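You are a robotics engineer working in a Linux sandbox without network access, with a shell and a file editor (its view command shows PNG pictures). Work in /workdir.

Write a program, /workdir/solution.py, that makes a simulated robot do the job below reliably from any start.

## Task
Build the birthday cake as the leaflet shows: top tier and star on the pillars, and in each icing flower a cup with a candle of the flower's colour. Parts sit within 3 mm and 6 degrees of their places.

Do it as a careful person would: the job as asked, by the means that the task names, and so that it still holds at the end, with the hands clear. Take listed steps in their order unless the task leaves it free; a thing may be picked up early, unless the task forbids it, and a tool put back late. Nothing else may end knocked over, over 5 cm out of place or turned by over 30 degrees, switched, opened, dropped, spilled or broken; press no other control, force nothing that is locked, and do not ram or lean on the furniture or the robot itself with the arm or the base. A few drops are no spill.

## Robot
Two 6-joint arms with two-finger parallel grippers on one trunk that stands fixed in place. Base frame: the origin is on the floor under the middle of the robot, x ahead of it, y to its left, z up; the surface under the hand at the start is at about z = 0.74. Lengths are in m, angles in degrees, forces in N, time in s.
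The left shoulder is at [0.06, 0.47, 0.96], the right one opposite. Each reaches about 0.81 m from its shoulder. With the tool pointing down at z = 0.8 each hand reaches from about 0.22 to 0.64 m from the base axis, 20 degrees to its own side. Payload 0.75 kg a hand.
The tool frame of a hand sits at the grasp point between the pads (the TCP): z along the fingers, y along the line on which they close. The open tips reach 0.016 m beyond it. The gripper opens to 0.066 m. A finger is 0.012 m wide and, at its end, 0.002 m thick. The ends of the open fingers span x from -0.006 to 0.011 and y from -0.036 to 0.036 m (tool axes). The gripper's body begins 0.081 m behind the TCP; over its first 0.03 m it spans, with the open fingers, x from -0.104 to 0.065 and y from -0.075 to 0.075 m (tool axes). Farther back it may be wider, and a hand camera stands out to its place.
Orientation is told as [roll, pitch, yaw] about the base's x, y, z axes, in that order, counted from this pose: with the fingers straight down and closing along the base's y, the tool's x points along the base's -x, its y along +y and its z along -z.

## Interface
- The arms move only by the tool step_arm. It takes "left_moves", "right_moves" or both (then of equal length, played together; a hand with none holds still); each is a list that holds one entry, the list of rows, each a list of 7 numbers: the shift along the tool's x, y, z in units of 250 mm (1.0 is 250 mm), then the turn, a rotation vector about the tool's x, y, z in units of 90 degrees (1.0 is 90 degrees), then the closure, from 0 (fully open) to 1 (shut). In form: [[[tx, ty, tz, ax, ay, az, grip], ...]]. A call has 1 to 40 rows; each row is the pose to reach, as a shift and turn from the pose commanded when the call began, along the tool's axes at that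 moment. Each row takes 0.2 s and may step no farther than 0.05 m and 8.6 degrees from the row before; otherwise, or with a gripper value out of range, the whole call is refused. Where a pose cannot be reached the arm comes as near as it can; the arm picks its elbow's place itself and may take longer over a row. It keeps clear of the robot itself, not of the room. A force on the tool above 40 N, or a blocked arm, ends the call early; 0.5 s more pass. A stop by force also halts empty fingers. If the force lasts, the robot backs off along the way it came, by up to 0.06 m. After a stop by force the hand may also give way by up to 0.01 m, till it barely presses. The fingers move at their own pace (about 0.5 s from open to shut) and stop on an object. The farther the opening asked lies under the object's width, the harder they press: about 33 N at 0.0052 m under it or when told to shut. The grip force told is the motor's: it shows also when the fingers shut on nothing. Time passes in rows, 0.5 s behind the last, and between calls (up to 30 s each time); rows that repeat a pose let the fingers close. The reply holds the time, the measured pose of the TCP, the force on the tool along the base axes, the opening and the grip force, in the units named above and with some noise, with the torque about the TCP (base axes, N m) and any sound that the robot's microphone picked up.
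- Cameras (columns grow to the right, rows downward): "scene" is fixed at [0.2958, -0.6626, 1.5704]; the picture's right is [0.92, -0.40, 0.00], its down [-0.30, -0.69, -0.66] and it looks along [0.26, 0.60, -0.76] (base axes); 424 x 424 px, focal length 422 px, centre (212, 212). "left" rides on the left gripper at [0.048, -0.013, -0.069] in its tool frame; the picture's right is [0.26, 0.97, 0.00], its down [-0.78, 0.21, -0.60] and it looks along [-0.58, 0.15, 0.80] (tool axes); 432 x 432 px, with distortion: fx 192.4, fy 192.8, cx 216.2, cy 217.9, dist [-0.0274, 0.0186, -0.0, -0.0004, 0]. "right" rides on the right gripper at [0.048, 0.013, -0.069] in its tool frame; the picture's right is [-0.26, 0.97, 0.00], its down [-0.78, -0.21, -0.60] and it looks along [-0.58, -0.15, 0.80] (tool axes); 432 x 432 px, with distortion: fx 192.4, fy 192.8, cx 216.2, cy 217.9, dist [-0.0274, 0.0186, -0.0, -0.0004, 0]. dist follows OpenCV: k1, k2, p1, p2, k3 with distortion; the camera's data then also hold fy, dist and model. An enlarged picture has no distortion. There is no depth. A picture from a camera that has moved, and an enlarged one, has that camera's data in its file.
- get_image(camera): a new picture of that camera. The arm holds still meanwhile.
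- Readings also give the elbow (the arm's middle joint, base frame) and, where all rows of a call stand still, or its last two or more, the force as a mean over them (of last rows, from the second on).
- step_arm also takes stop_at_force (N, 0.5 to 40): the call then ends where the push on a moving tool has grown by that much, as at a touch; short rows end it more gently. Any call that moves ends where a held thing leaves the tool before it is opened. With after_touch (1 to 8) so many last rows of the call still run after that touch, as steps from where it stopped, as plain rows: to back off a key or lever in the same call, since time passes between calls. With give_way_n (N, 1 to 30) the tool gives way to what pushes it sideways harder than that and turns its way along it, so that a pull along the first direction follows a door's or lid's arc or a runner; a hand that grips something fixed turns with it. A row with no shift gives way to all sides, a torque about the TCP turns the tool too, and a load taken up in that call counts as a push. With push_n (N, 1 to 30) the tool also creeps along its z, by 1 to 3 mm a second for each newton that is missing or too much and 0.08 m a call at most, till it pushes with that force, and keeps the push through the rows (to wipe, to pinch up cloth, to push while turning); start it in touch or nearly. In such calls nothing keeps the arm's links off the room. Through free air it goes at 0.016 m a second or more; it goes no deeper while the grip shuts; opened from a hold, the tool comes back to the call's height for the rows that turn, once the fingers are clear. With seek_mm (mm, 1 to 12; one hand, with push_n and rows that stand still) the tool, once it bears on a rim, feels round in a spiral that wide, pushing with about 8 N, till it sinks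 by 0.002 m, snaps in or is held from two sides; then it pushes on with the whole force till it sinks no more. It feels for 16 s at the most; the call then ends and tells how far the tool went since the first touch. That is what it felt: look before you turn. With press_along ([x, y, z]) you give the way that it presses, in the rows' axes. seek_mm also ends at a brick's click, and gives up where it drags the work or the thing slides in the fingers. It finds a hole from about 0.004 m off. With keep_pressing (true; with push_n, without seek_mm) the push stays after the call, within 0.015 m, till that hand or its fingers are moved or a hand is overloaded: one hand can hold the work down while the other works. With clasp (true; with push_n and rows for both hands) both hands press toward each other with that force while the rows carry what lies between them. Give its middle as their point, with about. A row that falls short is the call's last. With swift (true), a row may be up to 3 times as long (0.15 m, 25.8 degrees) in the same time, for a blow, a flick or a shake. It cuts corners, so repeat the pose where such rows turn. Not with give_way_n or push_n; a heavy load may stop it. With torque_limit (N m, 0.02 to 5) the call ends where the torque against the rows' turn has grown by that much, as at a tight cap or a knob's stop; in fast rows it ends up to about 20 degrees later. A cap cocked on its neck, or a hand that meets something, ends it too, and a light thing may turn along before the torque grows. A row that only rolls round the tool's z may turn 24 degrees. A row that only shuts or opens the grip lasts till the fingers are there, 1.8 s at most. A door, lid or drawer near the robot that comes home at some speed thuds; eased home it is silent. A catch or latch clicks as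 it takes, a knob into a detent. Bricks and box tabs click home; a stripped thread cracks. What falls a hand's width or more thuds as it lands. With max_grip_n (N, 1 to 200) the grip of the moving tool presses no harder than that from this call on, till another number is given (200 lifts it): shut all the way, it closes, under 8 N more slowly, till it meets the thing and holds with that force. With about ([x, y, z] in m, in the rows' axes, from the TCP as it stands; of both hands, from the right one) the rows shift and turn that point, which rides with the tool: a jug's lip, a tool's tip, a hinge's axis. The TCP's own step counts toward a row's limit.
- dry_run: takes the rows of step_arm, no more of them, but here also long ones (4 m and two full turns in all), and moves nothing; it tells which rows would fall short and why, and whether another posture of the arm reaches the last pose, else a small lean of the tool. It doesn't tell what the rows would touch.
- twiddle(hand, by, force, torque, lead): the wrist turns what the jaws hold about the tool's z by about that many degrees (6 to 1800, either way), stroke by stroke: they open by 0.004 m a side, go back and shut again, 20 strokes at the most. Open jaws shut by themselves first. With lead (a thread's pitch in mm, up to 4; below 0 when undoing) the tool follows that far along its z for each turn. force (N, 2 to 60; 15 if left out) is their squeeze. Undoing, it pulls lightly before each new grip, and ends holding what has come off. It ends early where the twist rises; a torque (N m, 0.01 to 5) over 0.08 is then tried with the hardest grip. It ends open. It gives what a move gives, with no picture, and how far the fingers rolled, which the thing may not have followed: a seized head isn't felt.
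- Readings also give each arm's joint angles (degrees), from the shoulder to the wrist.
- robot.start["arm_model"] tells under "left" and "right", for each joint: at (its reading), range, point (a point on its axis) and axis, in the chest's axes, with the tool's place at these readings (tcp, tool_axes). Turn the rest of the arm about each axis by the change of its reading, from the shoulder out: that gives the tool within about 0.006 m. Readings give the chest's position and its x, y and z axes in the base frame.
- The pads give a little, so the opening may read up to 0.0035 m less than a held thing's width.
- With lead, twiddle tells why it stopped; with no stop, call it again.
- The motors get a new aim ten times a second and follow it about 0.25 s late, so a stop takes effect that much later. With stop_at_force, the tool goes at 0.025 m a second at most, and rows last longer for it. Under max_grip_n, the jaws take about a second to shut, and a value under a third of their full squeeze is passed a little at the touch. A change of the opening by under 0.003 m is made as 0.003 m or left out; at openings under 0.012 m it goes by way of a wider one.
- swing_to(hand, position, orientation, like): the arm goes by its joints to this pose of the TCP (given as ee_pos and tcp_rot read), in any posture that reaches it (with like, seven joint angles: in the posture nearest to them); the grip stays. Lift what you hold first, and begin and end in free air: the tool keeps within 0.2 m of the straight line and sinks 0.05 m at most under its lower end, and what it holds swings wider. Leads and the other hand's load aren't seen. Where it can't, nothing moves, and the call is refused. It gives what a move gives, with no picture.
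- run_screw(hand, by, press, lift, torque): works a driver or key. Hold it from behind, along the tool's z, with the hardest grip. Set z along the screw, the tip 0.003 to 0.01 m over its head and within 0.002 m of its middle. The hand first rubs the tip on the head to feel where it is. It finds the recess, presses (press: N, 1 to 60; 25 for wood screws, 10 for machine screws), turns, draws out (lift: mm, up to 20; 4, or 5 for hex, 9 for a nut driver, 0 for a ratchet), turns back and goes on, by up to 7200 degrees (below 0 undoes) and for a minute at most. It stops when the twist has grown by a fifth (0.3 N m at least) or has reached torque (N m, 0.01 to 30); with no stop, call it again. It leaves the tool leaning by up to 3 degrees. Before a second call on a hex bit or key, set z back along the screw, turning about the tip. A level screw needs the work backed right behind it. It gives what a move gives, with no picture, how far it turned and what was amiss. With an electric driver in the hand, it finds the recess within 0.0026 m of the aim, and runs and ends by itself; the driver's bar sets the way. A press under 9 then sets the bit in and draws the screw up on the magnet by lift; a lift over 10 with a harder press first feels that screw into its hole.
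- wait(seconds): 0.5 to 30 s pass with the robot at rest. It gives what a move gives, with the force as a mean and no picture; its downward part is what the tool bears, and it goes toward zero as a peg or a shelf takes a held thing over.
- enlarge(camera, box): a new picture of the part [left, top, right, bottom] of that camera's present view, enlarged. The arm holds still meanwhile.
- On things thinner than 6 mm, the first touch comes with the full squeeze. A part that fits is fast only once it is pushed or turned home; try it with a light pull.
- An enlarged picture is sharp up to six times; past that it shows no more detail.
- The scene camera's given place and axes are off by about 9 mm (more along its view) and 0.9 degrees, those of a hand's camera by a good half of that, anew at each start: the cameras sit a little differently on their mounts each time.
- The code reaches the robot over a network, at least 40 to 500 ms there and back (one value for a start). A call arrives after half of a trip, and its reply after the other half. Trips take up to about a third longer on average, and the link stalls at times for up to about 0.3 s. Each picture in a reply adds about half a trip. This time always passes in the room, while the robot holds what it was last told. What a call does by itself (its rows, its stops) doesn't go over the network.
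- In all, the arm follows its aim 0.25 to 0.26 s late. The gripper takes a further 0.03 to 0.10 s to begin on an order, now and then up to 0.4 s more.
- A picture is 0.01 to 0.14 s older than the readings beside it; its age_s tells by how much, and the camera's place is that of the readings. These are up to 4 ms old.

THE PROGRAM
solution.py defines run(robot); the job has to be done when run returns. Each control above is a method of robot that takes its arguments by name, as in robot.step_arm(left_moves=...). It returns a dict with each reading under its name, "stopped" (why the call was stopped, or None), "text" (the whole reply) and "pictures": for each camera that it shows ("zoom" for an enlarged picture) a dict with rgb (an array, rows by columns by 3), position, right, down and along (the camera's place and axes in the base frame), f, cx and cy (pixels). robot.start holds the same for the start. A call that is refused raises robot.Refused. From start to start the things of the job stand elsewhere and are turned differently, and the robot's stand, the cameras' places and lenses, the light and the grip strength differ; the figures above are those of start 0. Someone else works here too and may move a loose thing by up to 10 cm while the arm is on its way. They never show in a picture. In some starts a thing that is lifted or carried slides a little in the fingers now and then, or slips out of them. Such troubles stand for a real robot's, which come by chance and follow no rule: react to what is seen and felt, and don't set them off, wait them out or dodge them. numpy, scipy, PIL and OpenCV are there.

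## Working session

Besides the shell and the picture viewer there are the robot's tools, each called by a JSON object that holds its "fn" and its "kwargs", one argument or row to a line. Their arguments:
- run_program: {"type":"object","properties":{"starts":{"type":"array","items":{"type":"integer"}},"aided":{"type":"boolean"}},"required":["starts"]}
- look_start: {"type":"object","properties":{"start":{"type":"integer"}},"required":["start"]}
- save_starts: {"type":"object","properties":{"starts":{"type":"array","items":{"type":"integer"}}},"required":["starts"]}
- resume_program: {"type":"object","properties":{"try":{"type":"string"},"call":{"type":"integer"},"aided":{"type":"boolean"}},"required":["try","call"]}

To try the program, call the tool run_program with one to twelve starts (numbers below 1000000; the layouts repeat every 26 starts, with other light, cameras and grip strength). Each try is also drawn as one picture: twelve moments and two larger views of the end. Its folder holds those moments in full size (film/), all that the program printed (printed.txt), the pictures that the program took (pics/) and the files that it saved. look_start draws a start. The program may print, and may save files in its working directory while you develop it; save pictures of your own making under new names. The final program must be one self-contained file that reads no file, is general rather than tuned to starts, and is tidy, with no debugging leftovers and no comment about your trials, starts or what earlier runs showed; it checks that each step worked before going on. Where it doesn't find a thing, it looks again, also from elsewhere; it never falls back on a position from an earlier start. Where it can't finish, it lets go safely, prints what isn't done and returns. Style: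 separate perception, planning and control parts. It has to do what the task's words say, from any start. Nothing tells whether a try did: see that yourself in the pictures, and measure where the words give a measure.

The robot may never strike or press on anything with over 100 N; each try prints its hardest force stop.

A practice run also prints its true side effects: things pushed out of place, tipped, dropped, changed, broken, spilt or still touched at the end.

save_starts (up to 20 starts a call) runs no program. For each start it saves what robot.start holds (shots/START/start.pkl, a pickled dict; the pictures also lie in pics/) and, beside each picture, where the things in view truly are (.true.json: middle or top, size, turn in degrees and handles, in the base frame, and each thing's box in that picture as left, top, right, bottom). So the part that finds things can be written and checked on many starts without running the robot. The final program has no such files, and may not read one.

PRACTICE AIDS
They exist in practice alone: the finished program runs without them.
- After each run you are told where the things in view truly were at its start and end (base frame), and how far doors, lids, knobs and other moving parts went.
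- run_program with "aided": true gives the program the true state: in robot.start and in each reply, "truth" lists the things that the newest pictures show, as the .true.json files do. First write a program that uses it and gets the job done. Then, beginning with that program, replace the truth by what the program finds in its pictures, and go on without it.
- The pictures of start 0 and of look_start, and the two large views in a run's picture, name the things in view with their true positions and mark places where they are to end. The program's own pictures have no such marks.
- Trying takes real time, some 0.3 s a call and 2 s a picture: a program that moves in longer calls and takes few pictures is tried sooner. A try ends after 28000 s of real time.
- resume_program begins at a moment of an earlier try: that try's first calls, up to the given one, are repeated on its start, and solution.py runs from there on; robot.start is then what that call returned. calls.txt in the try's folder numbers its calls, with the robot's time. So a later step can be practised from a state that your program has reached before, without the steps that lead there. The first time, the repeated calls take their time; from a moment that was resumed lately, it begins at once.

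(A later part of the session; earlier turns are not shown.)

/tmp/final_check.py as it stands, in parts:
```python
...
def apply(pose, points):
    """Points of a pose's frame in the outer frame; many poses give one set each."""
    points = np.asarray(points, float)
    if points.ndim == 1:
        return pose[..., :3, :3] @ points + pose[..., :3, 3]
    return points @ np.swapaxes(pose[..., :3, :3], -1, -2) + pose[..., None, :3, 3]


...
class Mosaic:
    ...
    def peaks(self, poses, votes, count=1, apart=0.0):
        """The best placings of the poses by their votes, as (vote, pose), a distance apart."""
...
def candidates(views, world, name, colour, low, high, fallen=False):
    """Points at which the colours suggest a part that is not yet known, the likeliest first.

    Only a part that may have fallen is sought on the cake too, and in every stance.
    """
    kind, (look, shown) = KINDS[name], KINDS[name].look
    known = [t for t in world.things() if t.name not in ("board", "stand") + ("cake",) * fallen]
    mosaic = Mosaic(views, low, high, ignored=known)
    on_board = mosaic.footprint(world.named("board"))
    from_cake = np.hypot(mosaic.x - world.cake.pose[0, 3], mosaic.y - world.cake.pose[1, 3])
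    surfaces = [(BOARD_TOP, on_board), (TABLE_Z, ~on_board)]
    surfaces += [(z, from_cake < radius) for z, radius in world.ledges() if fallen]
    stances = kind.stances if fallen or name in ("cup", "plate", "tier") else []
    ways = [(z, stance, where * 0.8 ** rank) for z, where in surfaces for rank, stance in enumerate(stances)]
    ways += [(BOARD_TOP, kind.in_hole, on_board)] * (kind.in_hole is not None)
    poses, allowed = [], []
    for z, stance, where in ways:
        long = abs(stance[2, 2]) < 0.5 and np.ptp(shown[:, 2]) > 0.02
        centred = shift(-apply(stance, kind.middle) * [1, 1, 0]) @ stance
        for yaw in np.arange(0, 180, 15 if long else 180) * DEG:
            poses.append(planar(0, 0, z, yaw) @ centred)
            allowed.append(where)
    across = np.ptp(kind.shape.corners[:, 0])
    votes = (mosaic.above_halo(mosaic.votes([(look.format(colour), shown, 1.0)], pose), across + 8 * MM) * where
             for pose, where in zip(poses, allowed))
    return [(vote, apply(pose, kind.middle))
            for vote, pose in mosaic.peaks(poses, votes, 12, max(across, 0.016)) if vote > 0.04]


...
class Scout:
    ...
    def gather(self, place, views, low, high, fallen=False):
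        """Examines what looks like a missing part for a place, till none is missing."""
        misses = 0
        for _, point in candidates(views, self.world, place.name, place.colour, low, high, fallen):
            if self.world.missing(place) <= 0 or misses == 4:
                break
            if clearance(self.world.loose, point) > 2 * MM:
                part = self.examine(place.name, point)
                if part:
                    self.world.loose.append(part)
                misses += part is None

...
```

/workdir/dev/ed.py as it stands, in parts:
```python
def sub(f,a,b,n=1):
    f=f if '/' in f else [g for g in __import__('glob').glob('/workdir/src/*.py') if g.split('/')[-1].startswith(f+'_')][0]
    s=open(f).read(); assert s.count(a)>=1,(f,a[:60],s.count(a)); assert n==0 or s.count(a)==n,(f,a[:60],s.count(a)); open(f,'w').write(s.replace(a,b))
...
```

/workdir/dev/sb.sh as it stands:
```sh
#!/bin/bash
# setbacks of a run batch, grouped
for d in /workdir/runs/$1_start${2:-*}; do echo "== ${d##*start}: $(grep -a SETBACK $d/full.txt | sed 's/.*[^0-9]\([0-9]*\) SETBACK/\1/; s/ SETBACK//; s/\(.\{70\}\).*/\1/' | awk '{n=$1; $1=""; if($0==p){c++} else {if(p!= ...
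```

```bash
cd /workdir; sed -n 186,194p src/d_finding.py; cat > dev/e51.py <<'EOF'
from ed import *
sub('d',"""    return [(vote, apply(pose, kind.middle))
            for vote, pose in mosaic.peaks(poses, votes, 12, max(across, 0.016)) if vote > 0.04]
""","""    peaks = mosaic.peaks(poses, votes, 12, max(across, 0.016))
    return [apply(pose, kind.middle) for vote, pose in peaks if vote > 0.04]
""")
sub('i',"for _, point in candidates(","for point in candidates(")
EOF
cd dev && python3 e51.py && cd .. && python3 dev/final.py /tmp/final_check.py && dev/build.sh x8.py; grep -n "def outlines" -A12 src/b_models.py
```

```text
def candidates(views, world, name, colour, low, high, fallen=False):
    """Points at which the colours suggest a part that is not yet known, the likeliest first.

    Only a part that may have fallen is sought on the cake too, and in every stance.
    """
    kind, (look, shown) = KINDS[name], KINDS[name].look
    known = [t for t in world.things() if t.name not in ("board", "stand") + ("cake",) * fallen]
unused local outlines {'eye'}
attrs never read set()
undefined set()
long lines [] lines 2991
65:    def outlines(self, eye):
66-        """The lines along which the curved faces turn away from an eye."""
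67-        lines = []
68-        for (r0, z0), (r1, z1) in zip(self.profile, self.profile[1:]):
69-            if z1 - z0 > 1.5 * MM:
70-                cosine = (r0 + (r1 - r0) * (eye[2] - z0) / (z1 - z0)) / (length(eye[:2]) + 1e-9)
71-                if abs(cosine) < 0.9:
72-                    for angle in bearing(eye) + np.arccos(cosine) * np.array([-1, 1]):
73-                        out = np.array([np.cos(angle), np.sin(angle), 0])
74-                        lines.append(np.array([r0 * out + z0 * Z, r1 * out + z1 * Z]))
75-        return lines
76-
77-
--
96:    def outlines(self, eye):
97-        return []
98-
99-
100-class Shape:
101-    """Solids that make up a thing, and the curves that show on it as edges in a picture."""
102-
103-    def __init__(self, solids, spacing, marks=(), marks_only=False):
104-        self.solids, self.spacing, self.marks_only = solids, spacing * MM, marks_only
105-        curves = list(marks) + [c for s in solids for c in s.curves if not marks_only]
106-        self.fixed_edges = [sampled(c, self.spacing) for c in curves]
107-        self.corners = np.vstack([s.corners for s in solids])
108-        self.centre = (self.corners.min(0) + self.corners.max(0)) / 2
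```

{"fn": "run_program", "kwargs": {
  "starts": [177,182,183,184,185,187,188,189,190,191,192,193]
}}

```text
start 177: the program ran to its end; ended at 1813 s after 1308 calls; force stops 0; side effects: none; picture: runs/070_start177/film.png
truly, at the start (base frame, m): iced birthday cake middle [0.406, -0.078, 0.781], turned 54.0 degrees; spiked pillar middle [0.293, -0.299, 0.789], turned -86.0 degrees; spiked pillar middle [0.353, -0.294, 0.789], turned -86.0 degrees; spiked pillar middle [0.297, -0.353, 0.789], turned -86.0 degrees; spiked pillar middle [0.357, -0.349, 0.789], turned -86.0 degrees; separator plate middle [0.469, -0.316, 0.774], turned -86.0 degrees; small top tier middle [0.357, -0.426, 0.784], turned -86.0 degrees; gold star topper middle [0.507, -0.413, 0.774], turned -86.0 degrees; candle cup middle [0.237, 0.399, 0.747], turned 20.0 degrees; pink striped candle middle [0.43, 0.315, 0.773], turned -90.0 degrees; candle cup middle [0.43, 0.433, 0.747], turned -30.0 degrees; blue striped candle middle [0.495, 0.25, 0.773], turned -90.0 degrees; candle cup middle [0.446, 0.131, 0.747], turned 76.0 degrees; yellow striped candle middle [0.43, 0.185, 0.773], turned -90.0 degrees; candle cup middle [0.236, 0.183, 0.747], turned -70.0 degrees; pink striped candle middle [0.495, 0.185, 0.773], turned -90.0 degrees
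truly, at the end (base frame, m): iced birthday cake middle [0.406, -0.078, 0.781], turned 54.0 degrees; spiked pillar middle [0.412, -0.115, 0.832], turned -153.0 degrees; spiked pillar middle [0.442, -0.073, 0.832], turned 26.0 degrees; spiked pillar middle [0.37, -0.084, 0.832], turned 18.0 degrees; spiked pillar middle [0.401, -0.042, 0.832], turned 36.0 degrees; separator plate middle [0.407, -0.078, 0.886], turned 144.0 degrees; small top tier middle [0.407, -0.077, 0.9], turned -161.0 degrees; gold star topper middle [0.406, -0.078, 0.938], turned 53.0 degrees; candle cup middle [0.367, -0.131, 0.821], turned -19.0 degrees; pink striped candle middle [0.367, -0.131, 0.855], turned 107.0 degrees; candle cup middle [0.445, -0.025, 0.821], turned 45.0 degrees; blue striped candle middle [0.379, -0.019, 0.855], turned -67.0 degrees; candle cup middle [0.433, -0.139, 0.821], turned -33.0 degrees; yellow striped candle middle [0.471, -0.085, 0.855], turned -17.0 degrees; candle cup middle [0.379, -0.018, 0.821], turned -89.0 degrees; pink striped candle middle [0.445, -0.026, 0.855], turned 92.0 degrees
# setbacks 1 undone []

calls 1308 pics 253 sim 1812 real 2040 in calls 1441

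start 182: the program ran to its end; ended at 1928 s after 1483 calls; force stops 0; side effects: none; picture: runs/070_start182/film.png
truly, at the start (base frame, m): iced birthday cake middle [0.54, -0.067, 0.781], turned 39.0 degrees; spiked pillar middle [0.401, -0.31, 0.789], turned -81.0 degrees; spiked pillar middle [0.46, -0.3, 0.789], turned -81.0 degrees; spiked pillar middle [0.41, -0.364, 0.789], turned -81.0 degrees; spiked pillar middle [0.469, -0.354, 0.789], turned -81.0 degrees; separator plate middle [0.579, -0.311, 0.774], turned -81.0 degrees; small top tier middle [0.476, -0.431, 0.784], turned -81.0 degrees; gold star topper middle [0.624, -0.405, 0.774], turned -81.0 degrees; pink striped candle middle [0.58, 0.315, 0.773], turned -90.0 degrees; candle cup middle [0.376, 0.154, 0.747], turned 164.0 degrees; blue striped candle middle [0.645, 0.25, 0.773], turned -90.0 degrees; yellow striped candle middle [0.58, 0.185, 0.773], turned -90.0 degrees; candle cup middle [0.631, 0.363, 0.759], turned -16.0 degrees; pink striped candle middle [0.645, 0.185, 0.773], turned -90.0 degrees; candle cup middle [0.425, 0.39, 0.747], turned -64.0 degrees; blue striped candle middle [0.58, 0.25, 0.773], turned -90.0 degrees
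truly, at the end (base frame, m): iced birthday cake middle [0.539, -0.068, 0.781], turned 43.0 degrees; spiked pillar middle [0.502, -0.066, 0.832], turned -166.0 degrees; spiked pillar middle [0.539, -0.031, 0.832], turned -150.0 degrees; spiked pillar middle [0.537, -0.104, 0.832], turned 144.0 degrees; spiked pillar middle [0.575, -0.068, 0.832], turned 126.0 degrees; separator plate middle [0.538, -0.067, 0.886], turned -47.0 degrees; small top tier middle [0.538, -0.067, 0.9], turned 121.0 degrees; gold star topper middle [0.537, -0.068, 0.938], turned 41.0 degrees; pink striped candle middle [0.586, -0.022, 0.855], turned -104.0 degrees; candle cup middle [0.49, -0.113, 0.821], turned -47.0 degrees; blue striped candle middle [0.553, -0.131, 0.855], turned -11.0 degrees; candle cup middle [0.601, -0.086, 0.821], turned -43.0 degrees; yellow striped candle middle [0.475, -0.049, 0.855], turned 35.0 degrees; candle cup middle [0.476, -0.048, 0.821], turned 29.0 degrees; pink striped candle middle [0.49, -0.112, 0.855], turned -8.0 degrees; candle cup middle [0.523, -0.004, 0.821], turned -152.0 degrees
# setbacks 0 undone []

calls 1483 pics 252 sim 1928 real 2179 in calls 1608

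start 183: the program ran to its end; ended at 1909 s after 1409 calls; force stops 0; side effects: none; picture: runs/070_start183/film.png
truly, at the start (base frame, m): iced birthday cake middle [0.509, 0.029, 0.781], turned 60.0 degrees; spiked pillar middle [0.381, -0.223, 0.789], turned -83.0 degrees; spiked pillar middle [0.441, -0.216, 0.789], turned -83.0 degrees; spiked pillar middle [0.388, -0.278, 0.789], turned -83.0 degrees; spiked pillar middle [0.447, -0.27, 0.789], turned -83.0 degrees; separator plate middle [0.558, -0.232, 0.774], turned -83.0 degrees; small top tier middle [0.451, -0.347, 0.784], turned -83.0 degrees; candle cup middle [0.361, 0.169, 0.747], turned -20.0 degrees; pink striped candle middle [0.53, 0.415, 0.773], turned -90.0 degrees; candle cup middle [0.419, 0.209, 0.747], turned 177.0 degrees; blue striped candle middle [0.595, 0.35, 0.773], turned -90.0 degrees; candle cup middle [0.54, 0.159, 0.747], turned 178.0 degrees; yellow striped candle middle [0.53, 0.285, 0.773], turned -90.0 degrees; candle cup middle [0.338, 0.345, 0.747], turned 1.0 degrees; pink striped candle middle [0.595, 0.285, 0.773], turned -90.0 degrees; candle cup middle [0.33, 0.391, 0.747], turned 22.0 degrees
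truly, at the end (base frame, m): iced birthday cake middle [0.49, 0.022, 0.781], turned 55.0 degrees; spiked pillar middle [0.496, -0.014, 0.832], turned -3.0 degrees; spiked pillar middle [0.526, 0.028, 0.832], turned 176.0 degrees; spiked pillar middle [0.454, 0.016, 0.832], turned 10.0 degrees; spiked pillar middle [0.484, 0.058, 0.832], turned 30.0 degrees; separator plate middle [0.491, 0.022, 0.886], turned -35.0 degrees; small top tier middle [0.49, 0.022, 0.9], turned 118.0 degrees; gold star topper middle [0.49, 0.021, 0.938], turned -124.0 degrees; candle cup middle [0.425, 0.028, 0.821], turned -34.0 degrees; pink striped candle middle [0.528, 0.075, 0.855], turned -95.0 degrees; candle cup middle [0.462, 0.082, 0.821], turned 156.0 degrees; blue striped candle middle [0.518, -0.038, 0.855], turned 120.0 degrees; candle cup middle [0.556, 0.016, 0.821], turned -2.0 degrees; yellow striped candle middle [0.425, 0.028, 0.855], turned -155.0 degrees; candle cup middle [0.518, -0.038, 0.821], turned 71.0 degrees; pink striped candle middle [0.452, -0.032, 0.855], turned -154.0 degrees
# setbacks 2 undone []

calls 1409 pics 238 sim 1909 real 2198 in calls 1595

start 184: the program ran to its end; ended at 1549 s after 1192 calls; force stops 0; side effects: none; picture: runs/070_start184/film.png
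truly, at the start (base frame, m): iced birthday cake middle [0.392, -0.1, 0.781], turned 116.0 degrees; spiked pillar middle [0.373, -0.317, 0.789], turned -87.0 degrees; spiked pillar middle [0.433, -0.313, 0.789], turned -87.0 degrees; spiked pillar middle [0.376, -0.372, 0.789], turned -87.0 degrees; spiked pillar middle [0.436, -0.368, 0.789], turned -87.0 degrees; separator plate middle [0.55, -0.337, 0.774], turned -87.0 degrees; small top tier middle [0.436, -0.445, 0.784], turned -87.0 degrees; gold star topper middle [0.585, -0.435, 0.774], turned -87.0 degrees; candle cup middle [0.528, 0.133, 0.747], turned 82.0 degrees; pink striped candle middle [0.48, 0.315, 0.773], turned -90.0 degrees; candle cup middle [0.392, 0.369, 0.747], turned -99.0 degrees; blue striped candle middle [0.545, 0.25, 0.773], turned -90.0 degrees; candle cup middle [0.412, 0.128, 0.747], turned 94.0 degrees; yellow striped candle middle [0.48, 0.185, 0.773], turned -90.0 degrees; candle cup middle [0.287, 0.195, 0.747], turned -165.0 degrees; pink striped candle middle [0.545, 0.185, 0.773], turned -90.0 degrees
truly, at the end (base frame, m): iced birthday cake middle [0.393, -0.1, 0.781], turned 116.0 degrees; spiked pillar middle [0.358, -0.088, 0.832], turned 10.0 degrees; spiked pillar middle [0.381, -0.135, 0.832], turned -164.0 degrees; spiked pillar middle [0.428, -0.112, 0.832], turned -165.0 degrees; separator plate middle [0.393, -0.099, 0.886], turned -64.0 degrees; small top tier middle [0.392, -0.099, 0.9], turned 90.0 degrees; gold star topper middle [0.391, -0.098, 0.938], turned -64.0 degrees; candle cup middle [0.421, -0.16, 0.821], turned -17.0 degrees; pink striped candle middle [0.422, -0.16, 0.855], turned 61.0 degrees; candle cup middle [0.355, -0.155, 0.821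], turned -23.0 degrees; blue striped candle middle [0.327, -0.096, 0.855], turned -164.0 degrees; candle cup middle [0.364, -0.041, 0.821], turned -155.0 degrees; yellow striped candle middle [0.355, -0.155, 0.855], turned 16.0 degrees; candle cup middle [0.43, -0.046, 0.821], turned -46.0 degrees; pink striped candle middle [0.364, -0.041, 0.855], turned -33.0 degrees; candle cup middle [0.458, -0.105, 0.821], turned 110.0 degrees
# setbacks 0 undone []

calls 1192 pics 221 sim 1549 real 1871 in calls 1321

start 185: the program ran to its end; ended at 2336 s after 1284 calls; force stops 0; side effects: none; picture: runs/070_start185/film.png
truly, at the start (base frame, m): iced birthday cake middle [0.432, -0.003, 0.781], turned 112.0 degrees; spiked pillar middle [0.324, -0.275, 0.789], turned -79.0 degrees; spiked pillar middle [0.383, -0.264, 0.789], turned -79.0 degrees; spiked pillar middle [0.335, -0.329, 0.789], turned -79.0 degrees; spiked pillar middle [0.394, -0.318, 0.789], turned -79.0 degrees; separator plate middle [0.502, -0.272, 0.774], turned -79.0 degrees; small top tier middle [0.403, -0.395, 0.784], turned -79.0 degrees; gold star topper middle [0.55, -0.365, 0.774], turned -79.0 degrees; candle cup middle [0.285, 0.338, 0.747], turned -138.0 degrees; pink striped candle middle [0.48, 0.365, 0.773], turned -90.0 degrees; candle cup middle [0.345, 0.3, 0.759], turned -90.0 degrees; blue striped candle middle [0.545, 0.3, 0.773], turned -90.0 degrees; candle cup middle [0.655, 0.241, 0.747], turned 118.0 degrees; yellow striped candle middle [0.48, 0.235, 0.773], turned -90.0 degrees; candle cup middle [0.49, 0.165, 0.747], turned 116.0 degrees; pink striped candle middle [0.545, 0.235, 0.773], turned -90.0 degrees
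truly, at the end (base frame, m): iced birthday cake middle [0.408, -0.018, 0.781], turned 110.0 degrees; spiked pillar middle [0.375, -0.002, 0.832], turned 31.0 degrees; spiked pillar middle [0.424, 0.015, 0.832], turned 40.0 degrees; spiked pillar middle [0.393, -0.051, 0.832], turned -162.0 degrees; spiked pillar middle [0.442, -0.033, 0.832], turned -174.0 degrees; separator plate middle [0.409, -0.017, 0.886], turned 110.0 degrees; small top tier middle [0.409, -0.017, 0.9], turned 113.0 degrees; gold star topper middle [0.411, -0.017, 0.938], turned -70.0 degrees; candle cup middle [0.386, 0.044, 0.821], turned 12.0 degrees; pink striped candle middle [0.431, -0.08, 0.855], turned 27.0 degrees; candle cup middle [0.343, -0.006, 0.821], turned 125.0 degrees; blue striped candle middle [0.342, -0.007, 0.855], turned -149.0 degrees; yellow striped candle middle [0.366, -0.069, 0.855], turned 41.0 degrees; candle cup middle [0.366, -0.069, 0.821], turned -131.0 degrees; pink striped candle middle [0.386, 0.044, 0.855], turned 91.0 degrees; candle cup middle [0.473, -0.03, 0.821], turned 49.0 degrees
# setbacks 0 undone []

calls 1284 pics 222 sim 2336 real 2237 in calls 1749

start 187: the program ran to its end; ended at 1624 s after 1310 calls; force stops 0; side effects: none; picture: runs/070_start187/film.png
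truly, at the start (base frame, m): iced birthday cake middle [0.394, 0.02, 0.781], turned 62.0 degrees; spiked pillar middle [0.269, -0.211, 0.789], turned -87.0 degrees; spiked pillar middle [0.328, -0.208, 0.789], turned -87.0 degrees; spiked pillar middle [0.272, -0.266, 0.789], turned -87.0 degrees; spiked pillar middle [0.332, -0.262, 0.789], turned -87.0 degrees; separator plate middle [0.445, -0.231, 0.774], turned -87.0 degrees; small top tier middle [0.331, -0.34, 0.784], turned -87.0 degrees; gold star topper middle [0.481, -0.329, 0.774], turned -87.0 degrees; candle cup middle [0.615, 0.409, 0.747], turned -61.0 degrees; pink striped candle middle [0.43, 0.415, 0.773], turned -90.0 degrees; candle cup middle [0.221, 0.505, 0.747], turned -160.0 degrees; blue striped candle middle [0.495, 0.35, 0.773], turned -90.0 degrees; candle cup middle [0.356, 0.472, 0.747], turned -88.0 degrees; yellow striped candle middle [0.43, 0.285, 0.773], turned -90.0 degrees; candle cup middle [0.553, 0.308, 0.747], turned 117.0 degrees; pink striped candle middle [0.495, 0.285, 0.773], turned -90.0 degrees
truly, at the end (base frame, m): iced birthday cake middle [0.398, 0.015, 0.781], turned 57.0 degrees; spiked pillar middle [0.406, -0.021, 0.832], turned 20.0 degrees; spiked pillar middle [0.435, 0.022, 0.832], turned 50.0 degrees; spiked pillar middle [0.363, 0.007, 0.832], turned 27.0 degrees; separator plate middle [0.399, 0.015, 0.886], turned -123.0 degrees; small top tier middle [0.399, 0.016, 0.9], turned 42.0 degrees; gold star topper middle [0.398, 0.015, 0.938], turned 56.0 degrees; candle cup middle [0.428, -0.043, 0.821], turned 83.0 degrees; pink striped candle middle [0.362, -0.04, 0.855], turned 40.0 degrees; candle cup middle [0.464, 0.011, 0.821], turned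 -138.0 degrees; blue striped candle middle [0.369, 0.074, 0.855], turned -75.0 degrees; candle cup middle [0.369, 0.074, 0.821], turned -31.0 degrees; yellow striped candle middle [0.333, 0.019, 0.855], turned 108.0 degrees; candle cup middle [0.435, 0.07, 0.821], turned -2.0 degrees; pink striped candle middle [0.435, 0.07, 0.855], turned -76.0 degrees; candle cup middle [0.333, 0.019, 0.821], turned 84.0 degrees
# setbacks 0 undone []

calls 1310 pics 221 sim 1624 real 1915 in calls 1371

start 188: the program ran to its end; ended at 2061 s after 1454 calls; force stops 0; side effects: none; picture: runs/070_start188/film.png
truly, at the start (base frame, m): iced birthday cake middle [0.41, -0.115, 0.781], turned -147.0 degrees; spiked pillar middle [0.382, -0.332, 0.789], turned -92.0 degrees; spiked pillar middle [0.442, -0.334, 0.789], turned -92.0 degrees; spiked pillar middle [0.381, -0.387, 0.789], turned -92.0 degrees; spiked pillar middle [0.441, -0.389, 0.789], turned -92.0 degrees; separator plate middle [0.556, -0.367, 0.774], turned -92.0 degrees; small top tier middle [0.433, -0.466, 0.784], turned -92.0 degrees; gold star topper middle [0.583, -0.468, 0.774], turned -92.0 degrees; candle cup middle [0.592, 0.126, 0.747], turned 162.0 degrees; pink striped candle middle [0.48, 0.265, 0.773], turned -90.0 degrees; candle cup middle [0.279, 0.135, 0.747], turned 25.0 degrees; blue striped candle middle [0.545, 0.2, 0.773], turned -90.0 degrees; candle cup middle [0.278, 0.188, 0.747], turned 107.0 degrees; yellow striped candle middle [0.48, 0.135, 0.773], turned -90.0 degrees; candle cup middle [0.441, 0.027, 0.755], turned -65.0 degrees; pink striped candle middle [0.545, 0.135, 0.773], turned -90.0 degrees
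truly, at the end (base frame, m): iced birthday cake middle [0.41, -0.11, 0.781], turned -153.0 degrees; spiked pillar middle [0.375, -0.098, 0.832], turned -6.0 degrees; spiked pillar middle [0.421, -0.075, 0.832], turned -3.0 degrees; spiked pillar middle [0.399, -0.144, 0.832], turned -157.0 degrees; spiked pillar middle [0.445, -0.121, 0.832], turned 175.0 degrees; separator plate middle [0.41, -0.11, 0.886], turned 117.0 degrees; small top tier middle [0.411, -0.11, 0.9], turned -104.0 degrees; gold star topper middle [0.41, -0.111, 0.938], turned 26.0 degrees; candle cup middle [0.469, -0.08, 0.821], turned -23.0 degrees; pink striped candle middle [0.352, -0.139, 0.855], turned 36.0 degrees; candle cup middle [0.414, -0.045, 0.821], turned 67.0 degrees; blue striped candle middle [0.407, -0.175, 0.855], turned 152.0 degrees; candle cup middle [0.407, -0.175, 0.821], turned -33.0 degrees; yellow striped candle middle [0.355, -0.074, 0.855], turned 59.0 degrees; candle cup middle [0.465, -0.146, 0.821], turned -138.0 degrees; pink striped candle middle [0.469, -0.08, 0.855], turned -100.0 degrees
# setbacks 1 undone []

calls 1454 pics 240 sim 2061 real 2321 in calls 1773

start 189: the program ran to its end; ended at 2115 s after 1460 calls; force stops 0; side effects: none; picture: runs/070_start189/film.png
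truly, at the start (base frame, m): iced birthday cake middle [0.566, -0.051, 0.781], turned 36.0 degrees; spiked pillar middle [0.414, -0.263, 0.789], turned -91.0 degrees; spiked pillar middle [0.474, -0.264, 0.789], turned -91.0 degrees; spiked pillar middle [0.413, -0.318, 0.789], turned -91.0 degrees; spiked pillar middle [0.473, -0.319, 0.789], turned -91.0 degrees; separator plate middle [0.588, -0.296, 0.774], turned -91.0 degrees; small top tier middle [0.466, -0.396, 0.784], turned -91.0 degrees; gold star topper middle [0.616, -0.397, 0.774], turned -91.0 degrees; candle cup middle [0.456, 0.37, 0.747], turned 100.0 degrees; pink striped candle middle [0.58, 0.315, 0.773], turned -90.0 degrees; candle cup middle [0.39, 0.128, 0.747], turned 173.0 degrees; blue striped candle middle [0.645, 0.25, 0.773], turned -90.0 degrees; candle cup middle [0.386, 0.338, 0.747], turned -175.0 degrees; yellow striped candle middle [0.58, 0.185, 0.773], turned -90.0 degrees; candle cup middle [0.705, 0.183, 0.747], turned 165.0 degrees; pink striped candle middle [0.645, 0.185, 0.773], turned -90.0 degrees
truly, at the end (base frame, m): iced birthday cake middle [0.559, -0.043, 0.781], turned 43.0 degrees; spiked pillar middle [0.56, -0.007, 0.832], turned 8.0 degrees; spiked pillar middle [0.595, -0.045, 0.832], turned 66.0 degrees; spiked pillar middle [0.557, -0.08, 0.832], turned 147.0 degrees; spiked pillar middle [0.522, -0.042, 0.832], turned 13.0 degrees; separator plate middle [0.559, -0.043, 0.886], turned -47.0 degrees; small top tier middle [0.559, -0.043, 0.9], turned -98.0 degrees; gold star topper middle [0.559, -0.044, 0.938], turned -136.0 degrees; candle cup middle [0.622, -0.063, 0.821], turned 42.0 degrees; pink striped candle middle [0.607, 0.001, 0.855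], turned -96.0 degrees; candle cup middle [0.573, -0.108, 0.821], turned -31.0 degrees; blue striped candle middle [0.573, -0.107, 0.855], turned -45.0 degrees; candle cup middle [0.544, 0.021, 0.821], turned 16.0 degrees; yellow striped candle middle [0.496, -0.024, 0.855], turned 43.0 degrees; candle cup middle [0.608, 0.001, 0.821], turned 28.0 degrees; pink striped candle middle [0.51, -0.087, 0.855], turned -116.0 degrees
# setbacks 4 undone []

calls 1460 pics 234 sim 2114 real 2334 in calls 1773

start 190: the program ran to its end; ended at 1912 s after 1412 calls; force stops 0; side effects: none; picture: runs/070_start190/film.png
truly, at the start (base frame, m): iced birthday cake middle [0.519, -0.079, 0.781], turned 180.0 degrees; spiked pillar middle [0.41, -0.274, 0.789], turned -84.0 degrees; spiked pillar middle [0.47, -0.268, 0.789], turned -84.0 degrees; spiked pillar middle [0.476, -0.322, 0.789], turned -84.0 degrees; separator plate middle [0.588, -0.285, 0.774], turned -84.0 degrees; small top tier middle [0.48, -0.4, 0.784], turned -84.0 degrees; gold star topper middle [0.628, -0.381, 0.774], turned -84.0 degrees; candle cup middle [0.395, 0.25, 0.759], turned -102.0 degrees; pink striped candle middle [0.53, 0.315, 0.773], turned -90.0 degrees; candle cup middle [0.664, 0.276, 0.747], turned -143.0 degrees; blue striped candle middle [0.595, 0.25, 0.773], turned -90.0 degrees; candle cup middle [0.438, 0.383, 0.747], turned 146.0 degrees; yellow striped candle middle [0.53, 0.185, 0.773], turned -90.0 degrees; candle cup middle [0.324, 0.157, 0.747], turned 109.0 degrees; pink striped candle middle [0.595, 0.185, 0.773], turned -90.0 degrees; candle cup middle [0.478, 0.117, 0.747], turned -96.0 degrees
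truly, at the end (base frame, m): iced birthday cake middle [0.514, -0.074, 0.781], turned 177.0 degrees; spiked pillar middle [0.541, -0.049, 0.832], turned 86.0 degrees; spiked pillar middle [0.489, -0.047, 0.832], turned -42.0 degrees; spiked pillar middle [0.538, -0.101, 0.832], turned 95.0 degrees; spiked pillar middle [0.486, -0.098, 0.832], turned 102.0 degrees; separator plate middle [0.514, -0.074, 0.886], turned 87.0 degrees; small top tier middle [0.515, -0.074, 0.9], turned 112.0 degrees; gold star topper middle [0.513, -0.074, 0.938], turned 175.0 degrees; candle cup middle [0.484, -0.016, 0.821], turned 42.0 degrees; pink striped candle middle [0.449, -0.07, 0.855], turned 48.0 degrees; candle cup middle [0.543, -0.133, 0.821], turned 38.0 degrees; blue striped candle middle [0.477, -0.128, 0.855], turned -141.0 degrees; candle cup middle [0.55, -0.019, 0.821], turned -33.0 degrees; yellow striped candle middle [0.543, -0.133, 0.855], turned 152.0 degrees; candle cup middle [0.477, -0.129, 0.821], turned -34.0 degrees; pink striped candle middle [0.579, -0.078, 0.855], turned -101.0 degrees
# setbacks 2 undone []

calls 1412 pics 227 sim 1912 real 2207 in calls 1647

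start 191: the program ran to its end; ended at 2612 s after 1747 calls; force stops 3, the hardest at 40 N; side effects: none; picture: runs/070_start191/film.png
truly, at the start (base frame, m): iced birthday cake middle [0.588, -0.034, 0.781], turned 179.0 degrees; spiked pillar middle [0.525, -0.284, 0.789], turned -94.0 degrees; spiked pillar middle [0.585, -0.288, 0.789], turned -94.0 degrees; spiked pillar middle [0.581, -0.343, 0.789], turned -94.0 degrees; separator plate middle [0.698, -0.326, 0.774], turned -94.0 degrees; small top tier middle [0.571, -0.42, 0.784], turned -94.0 degrees; gold star topper middle [0.721, -0.428, 0.774], turned -94.0 degrees; candle cup middle [0.436, 0.124, 0.747], turned -161.0 degrees; candle cup middle [0.413, 0.139, 0.755], turned 73.0 degrees; candle cup middle [0.407, 0.289, 0.755], turned 71.0 degrees; candle cup middle [0.504, 0.381, 0.747], turned 71.0 degrees; candle cup middle [0.391, 0.282, 0.747], turned 54.0 degrees
truly, at the end (base frame, m): iced birthday cake middle [0.563, -0.036, 0.781], turned -166.0 degrees; spiked pillar middle [0.582, -0.004, 0.832], turned -31.0 degrees; spiked pillar middle [0.532, -0.017, 0.832], turned -52.0 degrees; spiked pillar middle [0.595, -0.055, 0.832], turned 63.0 degrees; spiked pillar middle [0.543, -0.068, 0.832], turned 42.0 degrees; separator plate middle [0.548, -0.04, 0.892], turned -136.0 degrees; small top tier middle [0.55, -0.039, 0.905], turned 129.0 degrees; gold star topper middle [0.556, -0.037, 0.943], turned -21.0 degrees; candle cup middle [0.544, -0.099, 0.821], turned -6.0 degrees; pink striped candle middle [0.498, -0.052, 0.855], turned -1.0 degrees; candle cup middle [0.626, -0.02, 0.821], turned -104.0 degrees; blue striped candle middle [0.543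, -0.099, 0.855], turned -104.0 degrees; candle cup middle [0.608, -0.084, 0.821], turned -11.0 degrees; yellow striped candle middle [0.519, 0.013, 0.855], turned 136.0 degrees; candle cup middle [0.517, 0.012, 0.821], turned 30.0 degrees; pink striped candle middle [0.609, -0.014, 0.855], turned -166.0 degrees
# setbacks 13 undone []

calls 1747 pics 294 sim 2612 real 2708 in calls 2128

start 192: the program ran to its end; ended at 1597 s after 1198 calls; force stops 0; side effects: none; picture: runs/070_start192/film.png
truly, at the start (base frame, m): iced birthday cake middle [0.385, -0.064, 0.781], turned -3.0 degrees; spiked pillar middle [0.331, -0.302, 0.789], turned -102.0 degrees; spiked pillar middle [0.39, -0.314, 0.789], turned -102.0 degrees; spiked pillar middle [0.32, -0.355, 0.789], turned -102.0 degrees; spiked pillar middle [0.379, -0.367, 0.789], turned -102.0 degrees; separator plate middle [0.497, -0.366, 0.774], turned -102.0 degrees; small top tier middle [0.359, -0.442, 0.784], turned -102.0 degrees; gold star topper middle [0.506, -0.47, 0.774], turned -102.0 degrees; candle cup middle [0.257, 0.233, 0.747], turned -84.0 degrees; pink striped candle middle [0.48, 0.265, 0.773], turned -90.0 degrees; candle cup middle [0.602, 0.176, 0.747], turned 151.0 degrees; blue striped candle middle [0.545, 0.2, 0.773], turned -90.0 degrees; candle cup middle [0.291, 0.135, 0.747], turned -14.0 degrees; yellow striped candle middle [0.48, 0.135, 0.773], turned -90.0 degrees; candle cup middle [0.625, 0.148, 0.747], turned -85.0 degrees; pink striped candle middle [0.545, 0.135, 0.773], turned -90.0 degrees
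truly, at the end (base frame, m): iced birthday cake middle [0.385, -0.064, 0.781], turned -4.0 degrees; spiked pillar middle [0.361, -0.036, 0.832], turned 14.0 degrees; spiked pillar middle [0.413, -0.04, 0.832], turned 0.0 degrees; spiked pillar middle [0.357, -0.088, 0.832], turned 36.0 degrees; spiked pillar middle [0.41, -0.091, 0.832], turned -174.0 degrees; separator plate middle [0.386, -0.063, 0.886], turned 86.0 degrees; small top tier middle [0.386, -0.063, 0.9], turned -176.0 degrees; gold star topper middle [0.385, -0.063, 0.938], turned -3.0 degrees; candle cup middle [0.356, -0.005, 0.821], turned -165.0 degrees; pink striped candle middle [0.32, -0.06, 0.855], turned 46.0 degrees; candle cup middle [0.349, -0.118, 0.821], turned 13.0 degrees; blue striped candle middle [0.422, -0.009, 0.855], turned 87.0 degrees; candle cup middle [0.319, -0.06, 0.821], turned 96.0 degrees; yellow striped candle middle [0.415, -0.123, 0.855], turned 17.0 degrees; candle cup middle [0.415, -0.123, 0.821], turned 116.0 degrees; pink striped candle middle [0.451, -0.068, 0.855], turned 127.0 degrees
# setbacks 0 undone []

calls 1198 pics 219 sim 1597 real 1924 in calls 1369

start 193: the program ran to its end; ended at 2084 s after 1264 calls; force stops 0; side effects: none; picture: runs/070_start193/film.png
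truly, at the start (base frame, m): iced birthday cake middle [0.433, -0.115, 0.781], turned -7.0 degrees; spiked pillar middle [0.299, -0.302, 0.789], turned -88.0 degrees; spiked pillar middle [0.359, -0.3, 0.789], turned -88.0 degrees; spiked pillar middle [0.301, -0.357, 0.789], turned -88.0 degrees; spiked pillar middle [0.361, -0.355, 0.789], turned -88.0 degrees; separator plate middle [0.475, -0.327, 0.774], turned -88.0 degrees; small top tier middle [0.358, -0.432, 0.784], turned -88.0 degrees; gold star topper middle [0.508, -0.426, 0.774], turned -88.0 degrees; candle cup middle [0.274, 0.17, 0.747], turned 94.0 degrees; pink striped candle middle [0.48, 0.315, 0.773], turned -90.0 degrees; candle cup middle [0.283, 0.269, 0.747], turned -144.0 degrees; blue striped candle middle [0.545, 0.25, 0.773], turned -90.0 degrees; candle cup middle [0.286, 0.207, 0.747], turned -165.0 degrees; yellow striped candle middle [0.48, 0.185, 0.773], turned -90.0 degrees; pink striped candle middle [0.545, 0.185, 0.773], turned -90.0 degrees; candle cup middle [0.348, 0.389, 0.747], turned 47.0 degrees
truly, at the end (base frame, m): iced birthday cake middle [0.433, -0.115, 0.781], turned -7.0 degrees; spiked pillar middle [0.456, -0.144, 0.832], turned -144.0 degrees; spiked pillar middle [0.462, -0.092, 0.832], turned 46.0 degrees; spiked pillar middle [0.404, -0.138, 0.832], turned 40.0 degrees; spiked pillar middle [0.41, -0.086, 0.832], turned 21.0 degrees; separator plate middle [0.433, -0.114, 0.886], turned -7.0 degrees; small top tier middle [0.433, -0.113, 0.9], turned -166.0 degrees; gold star topper middle [0.433, -0.112, 0.938], turned -6.0 degrees; candle cup middle [0.46, -0.176, 0.821], turned -21.0 degrees; pink striped candle middle [0.498, -0.122, 0.855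], turned 44.0 degrees; candle cup middle [0.498, -0.123, 0.821], turned 52.0 degrees; blue striped candle middle [0.472, -0.063, 0.855], turned 112.0 degrees; candle cup middle [0.407, -0.055, 0.821], turned -19.0 degrees; yellow striped candle middle [0.46, -0.176, 0.855], turned -4.0 degrees; candle cup middle [0.393, -0.168, 0.821], turned 52.0 degrees; pink striped candle middle [0.367, -0.108, 0.855], turned -146.0 degrees
# setbacks 1 undone []

calls 1264 pics 227 sim 2084 real 2215 in calls 1695
```

```bash
cd /workdir; cp -r src dev/src_v11; dev/sb.sh 070; grep -a -h "felt" runs/070_start*/full.txt | sed 's/.* felt/felt/' | tr '\n' ';'; ls runs/070_start191
```

```text
== 177: 1049 the pink candle did not go in
== 182: 
== 183: 893 a tier is no longer where it was;1018 the star did not go in
== 184: 
== 185: 
== 187: 
== 188: 890 a plate is no longer where it was
== 189: 488 the cup did not go in;1229 the right camera cannot be brought to look there x3
== 190: 687 the cake could not be pushed x2
== 191: 417 the pillar did not go in x5;586 the cup did not go in;768 the cake could not be pushed;1022 a cup is no longer where it was;1077 a cup could not be taken;1625 a candle sticks in its hole;1734 the arm was stopped: stopped in row 2 (left hand): the force on t x2;1741 the arm was stopped: stopped in row 5 (left hand): the force on t
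== 192: 
== 193: 1062 the blue candle did not go in
felt right 0.27;felt left 1.74;felt left 3.86;felt right 0.27;felt left 3.72;felt left 0.20;felt right 0.61;felt right -0.73;felt left 2.76;felt right 0.74;felt left 2.73;felt right 2.18;felt left 2.71;felt right 3.52;felt left 0.79;calls.txt
film
film.png
full.txt
pics
printed.txt
rec.pkl
solution.py
```

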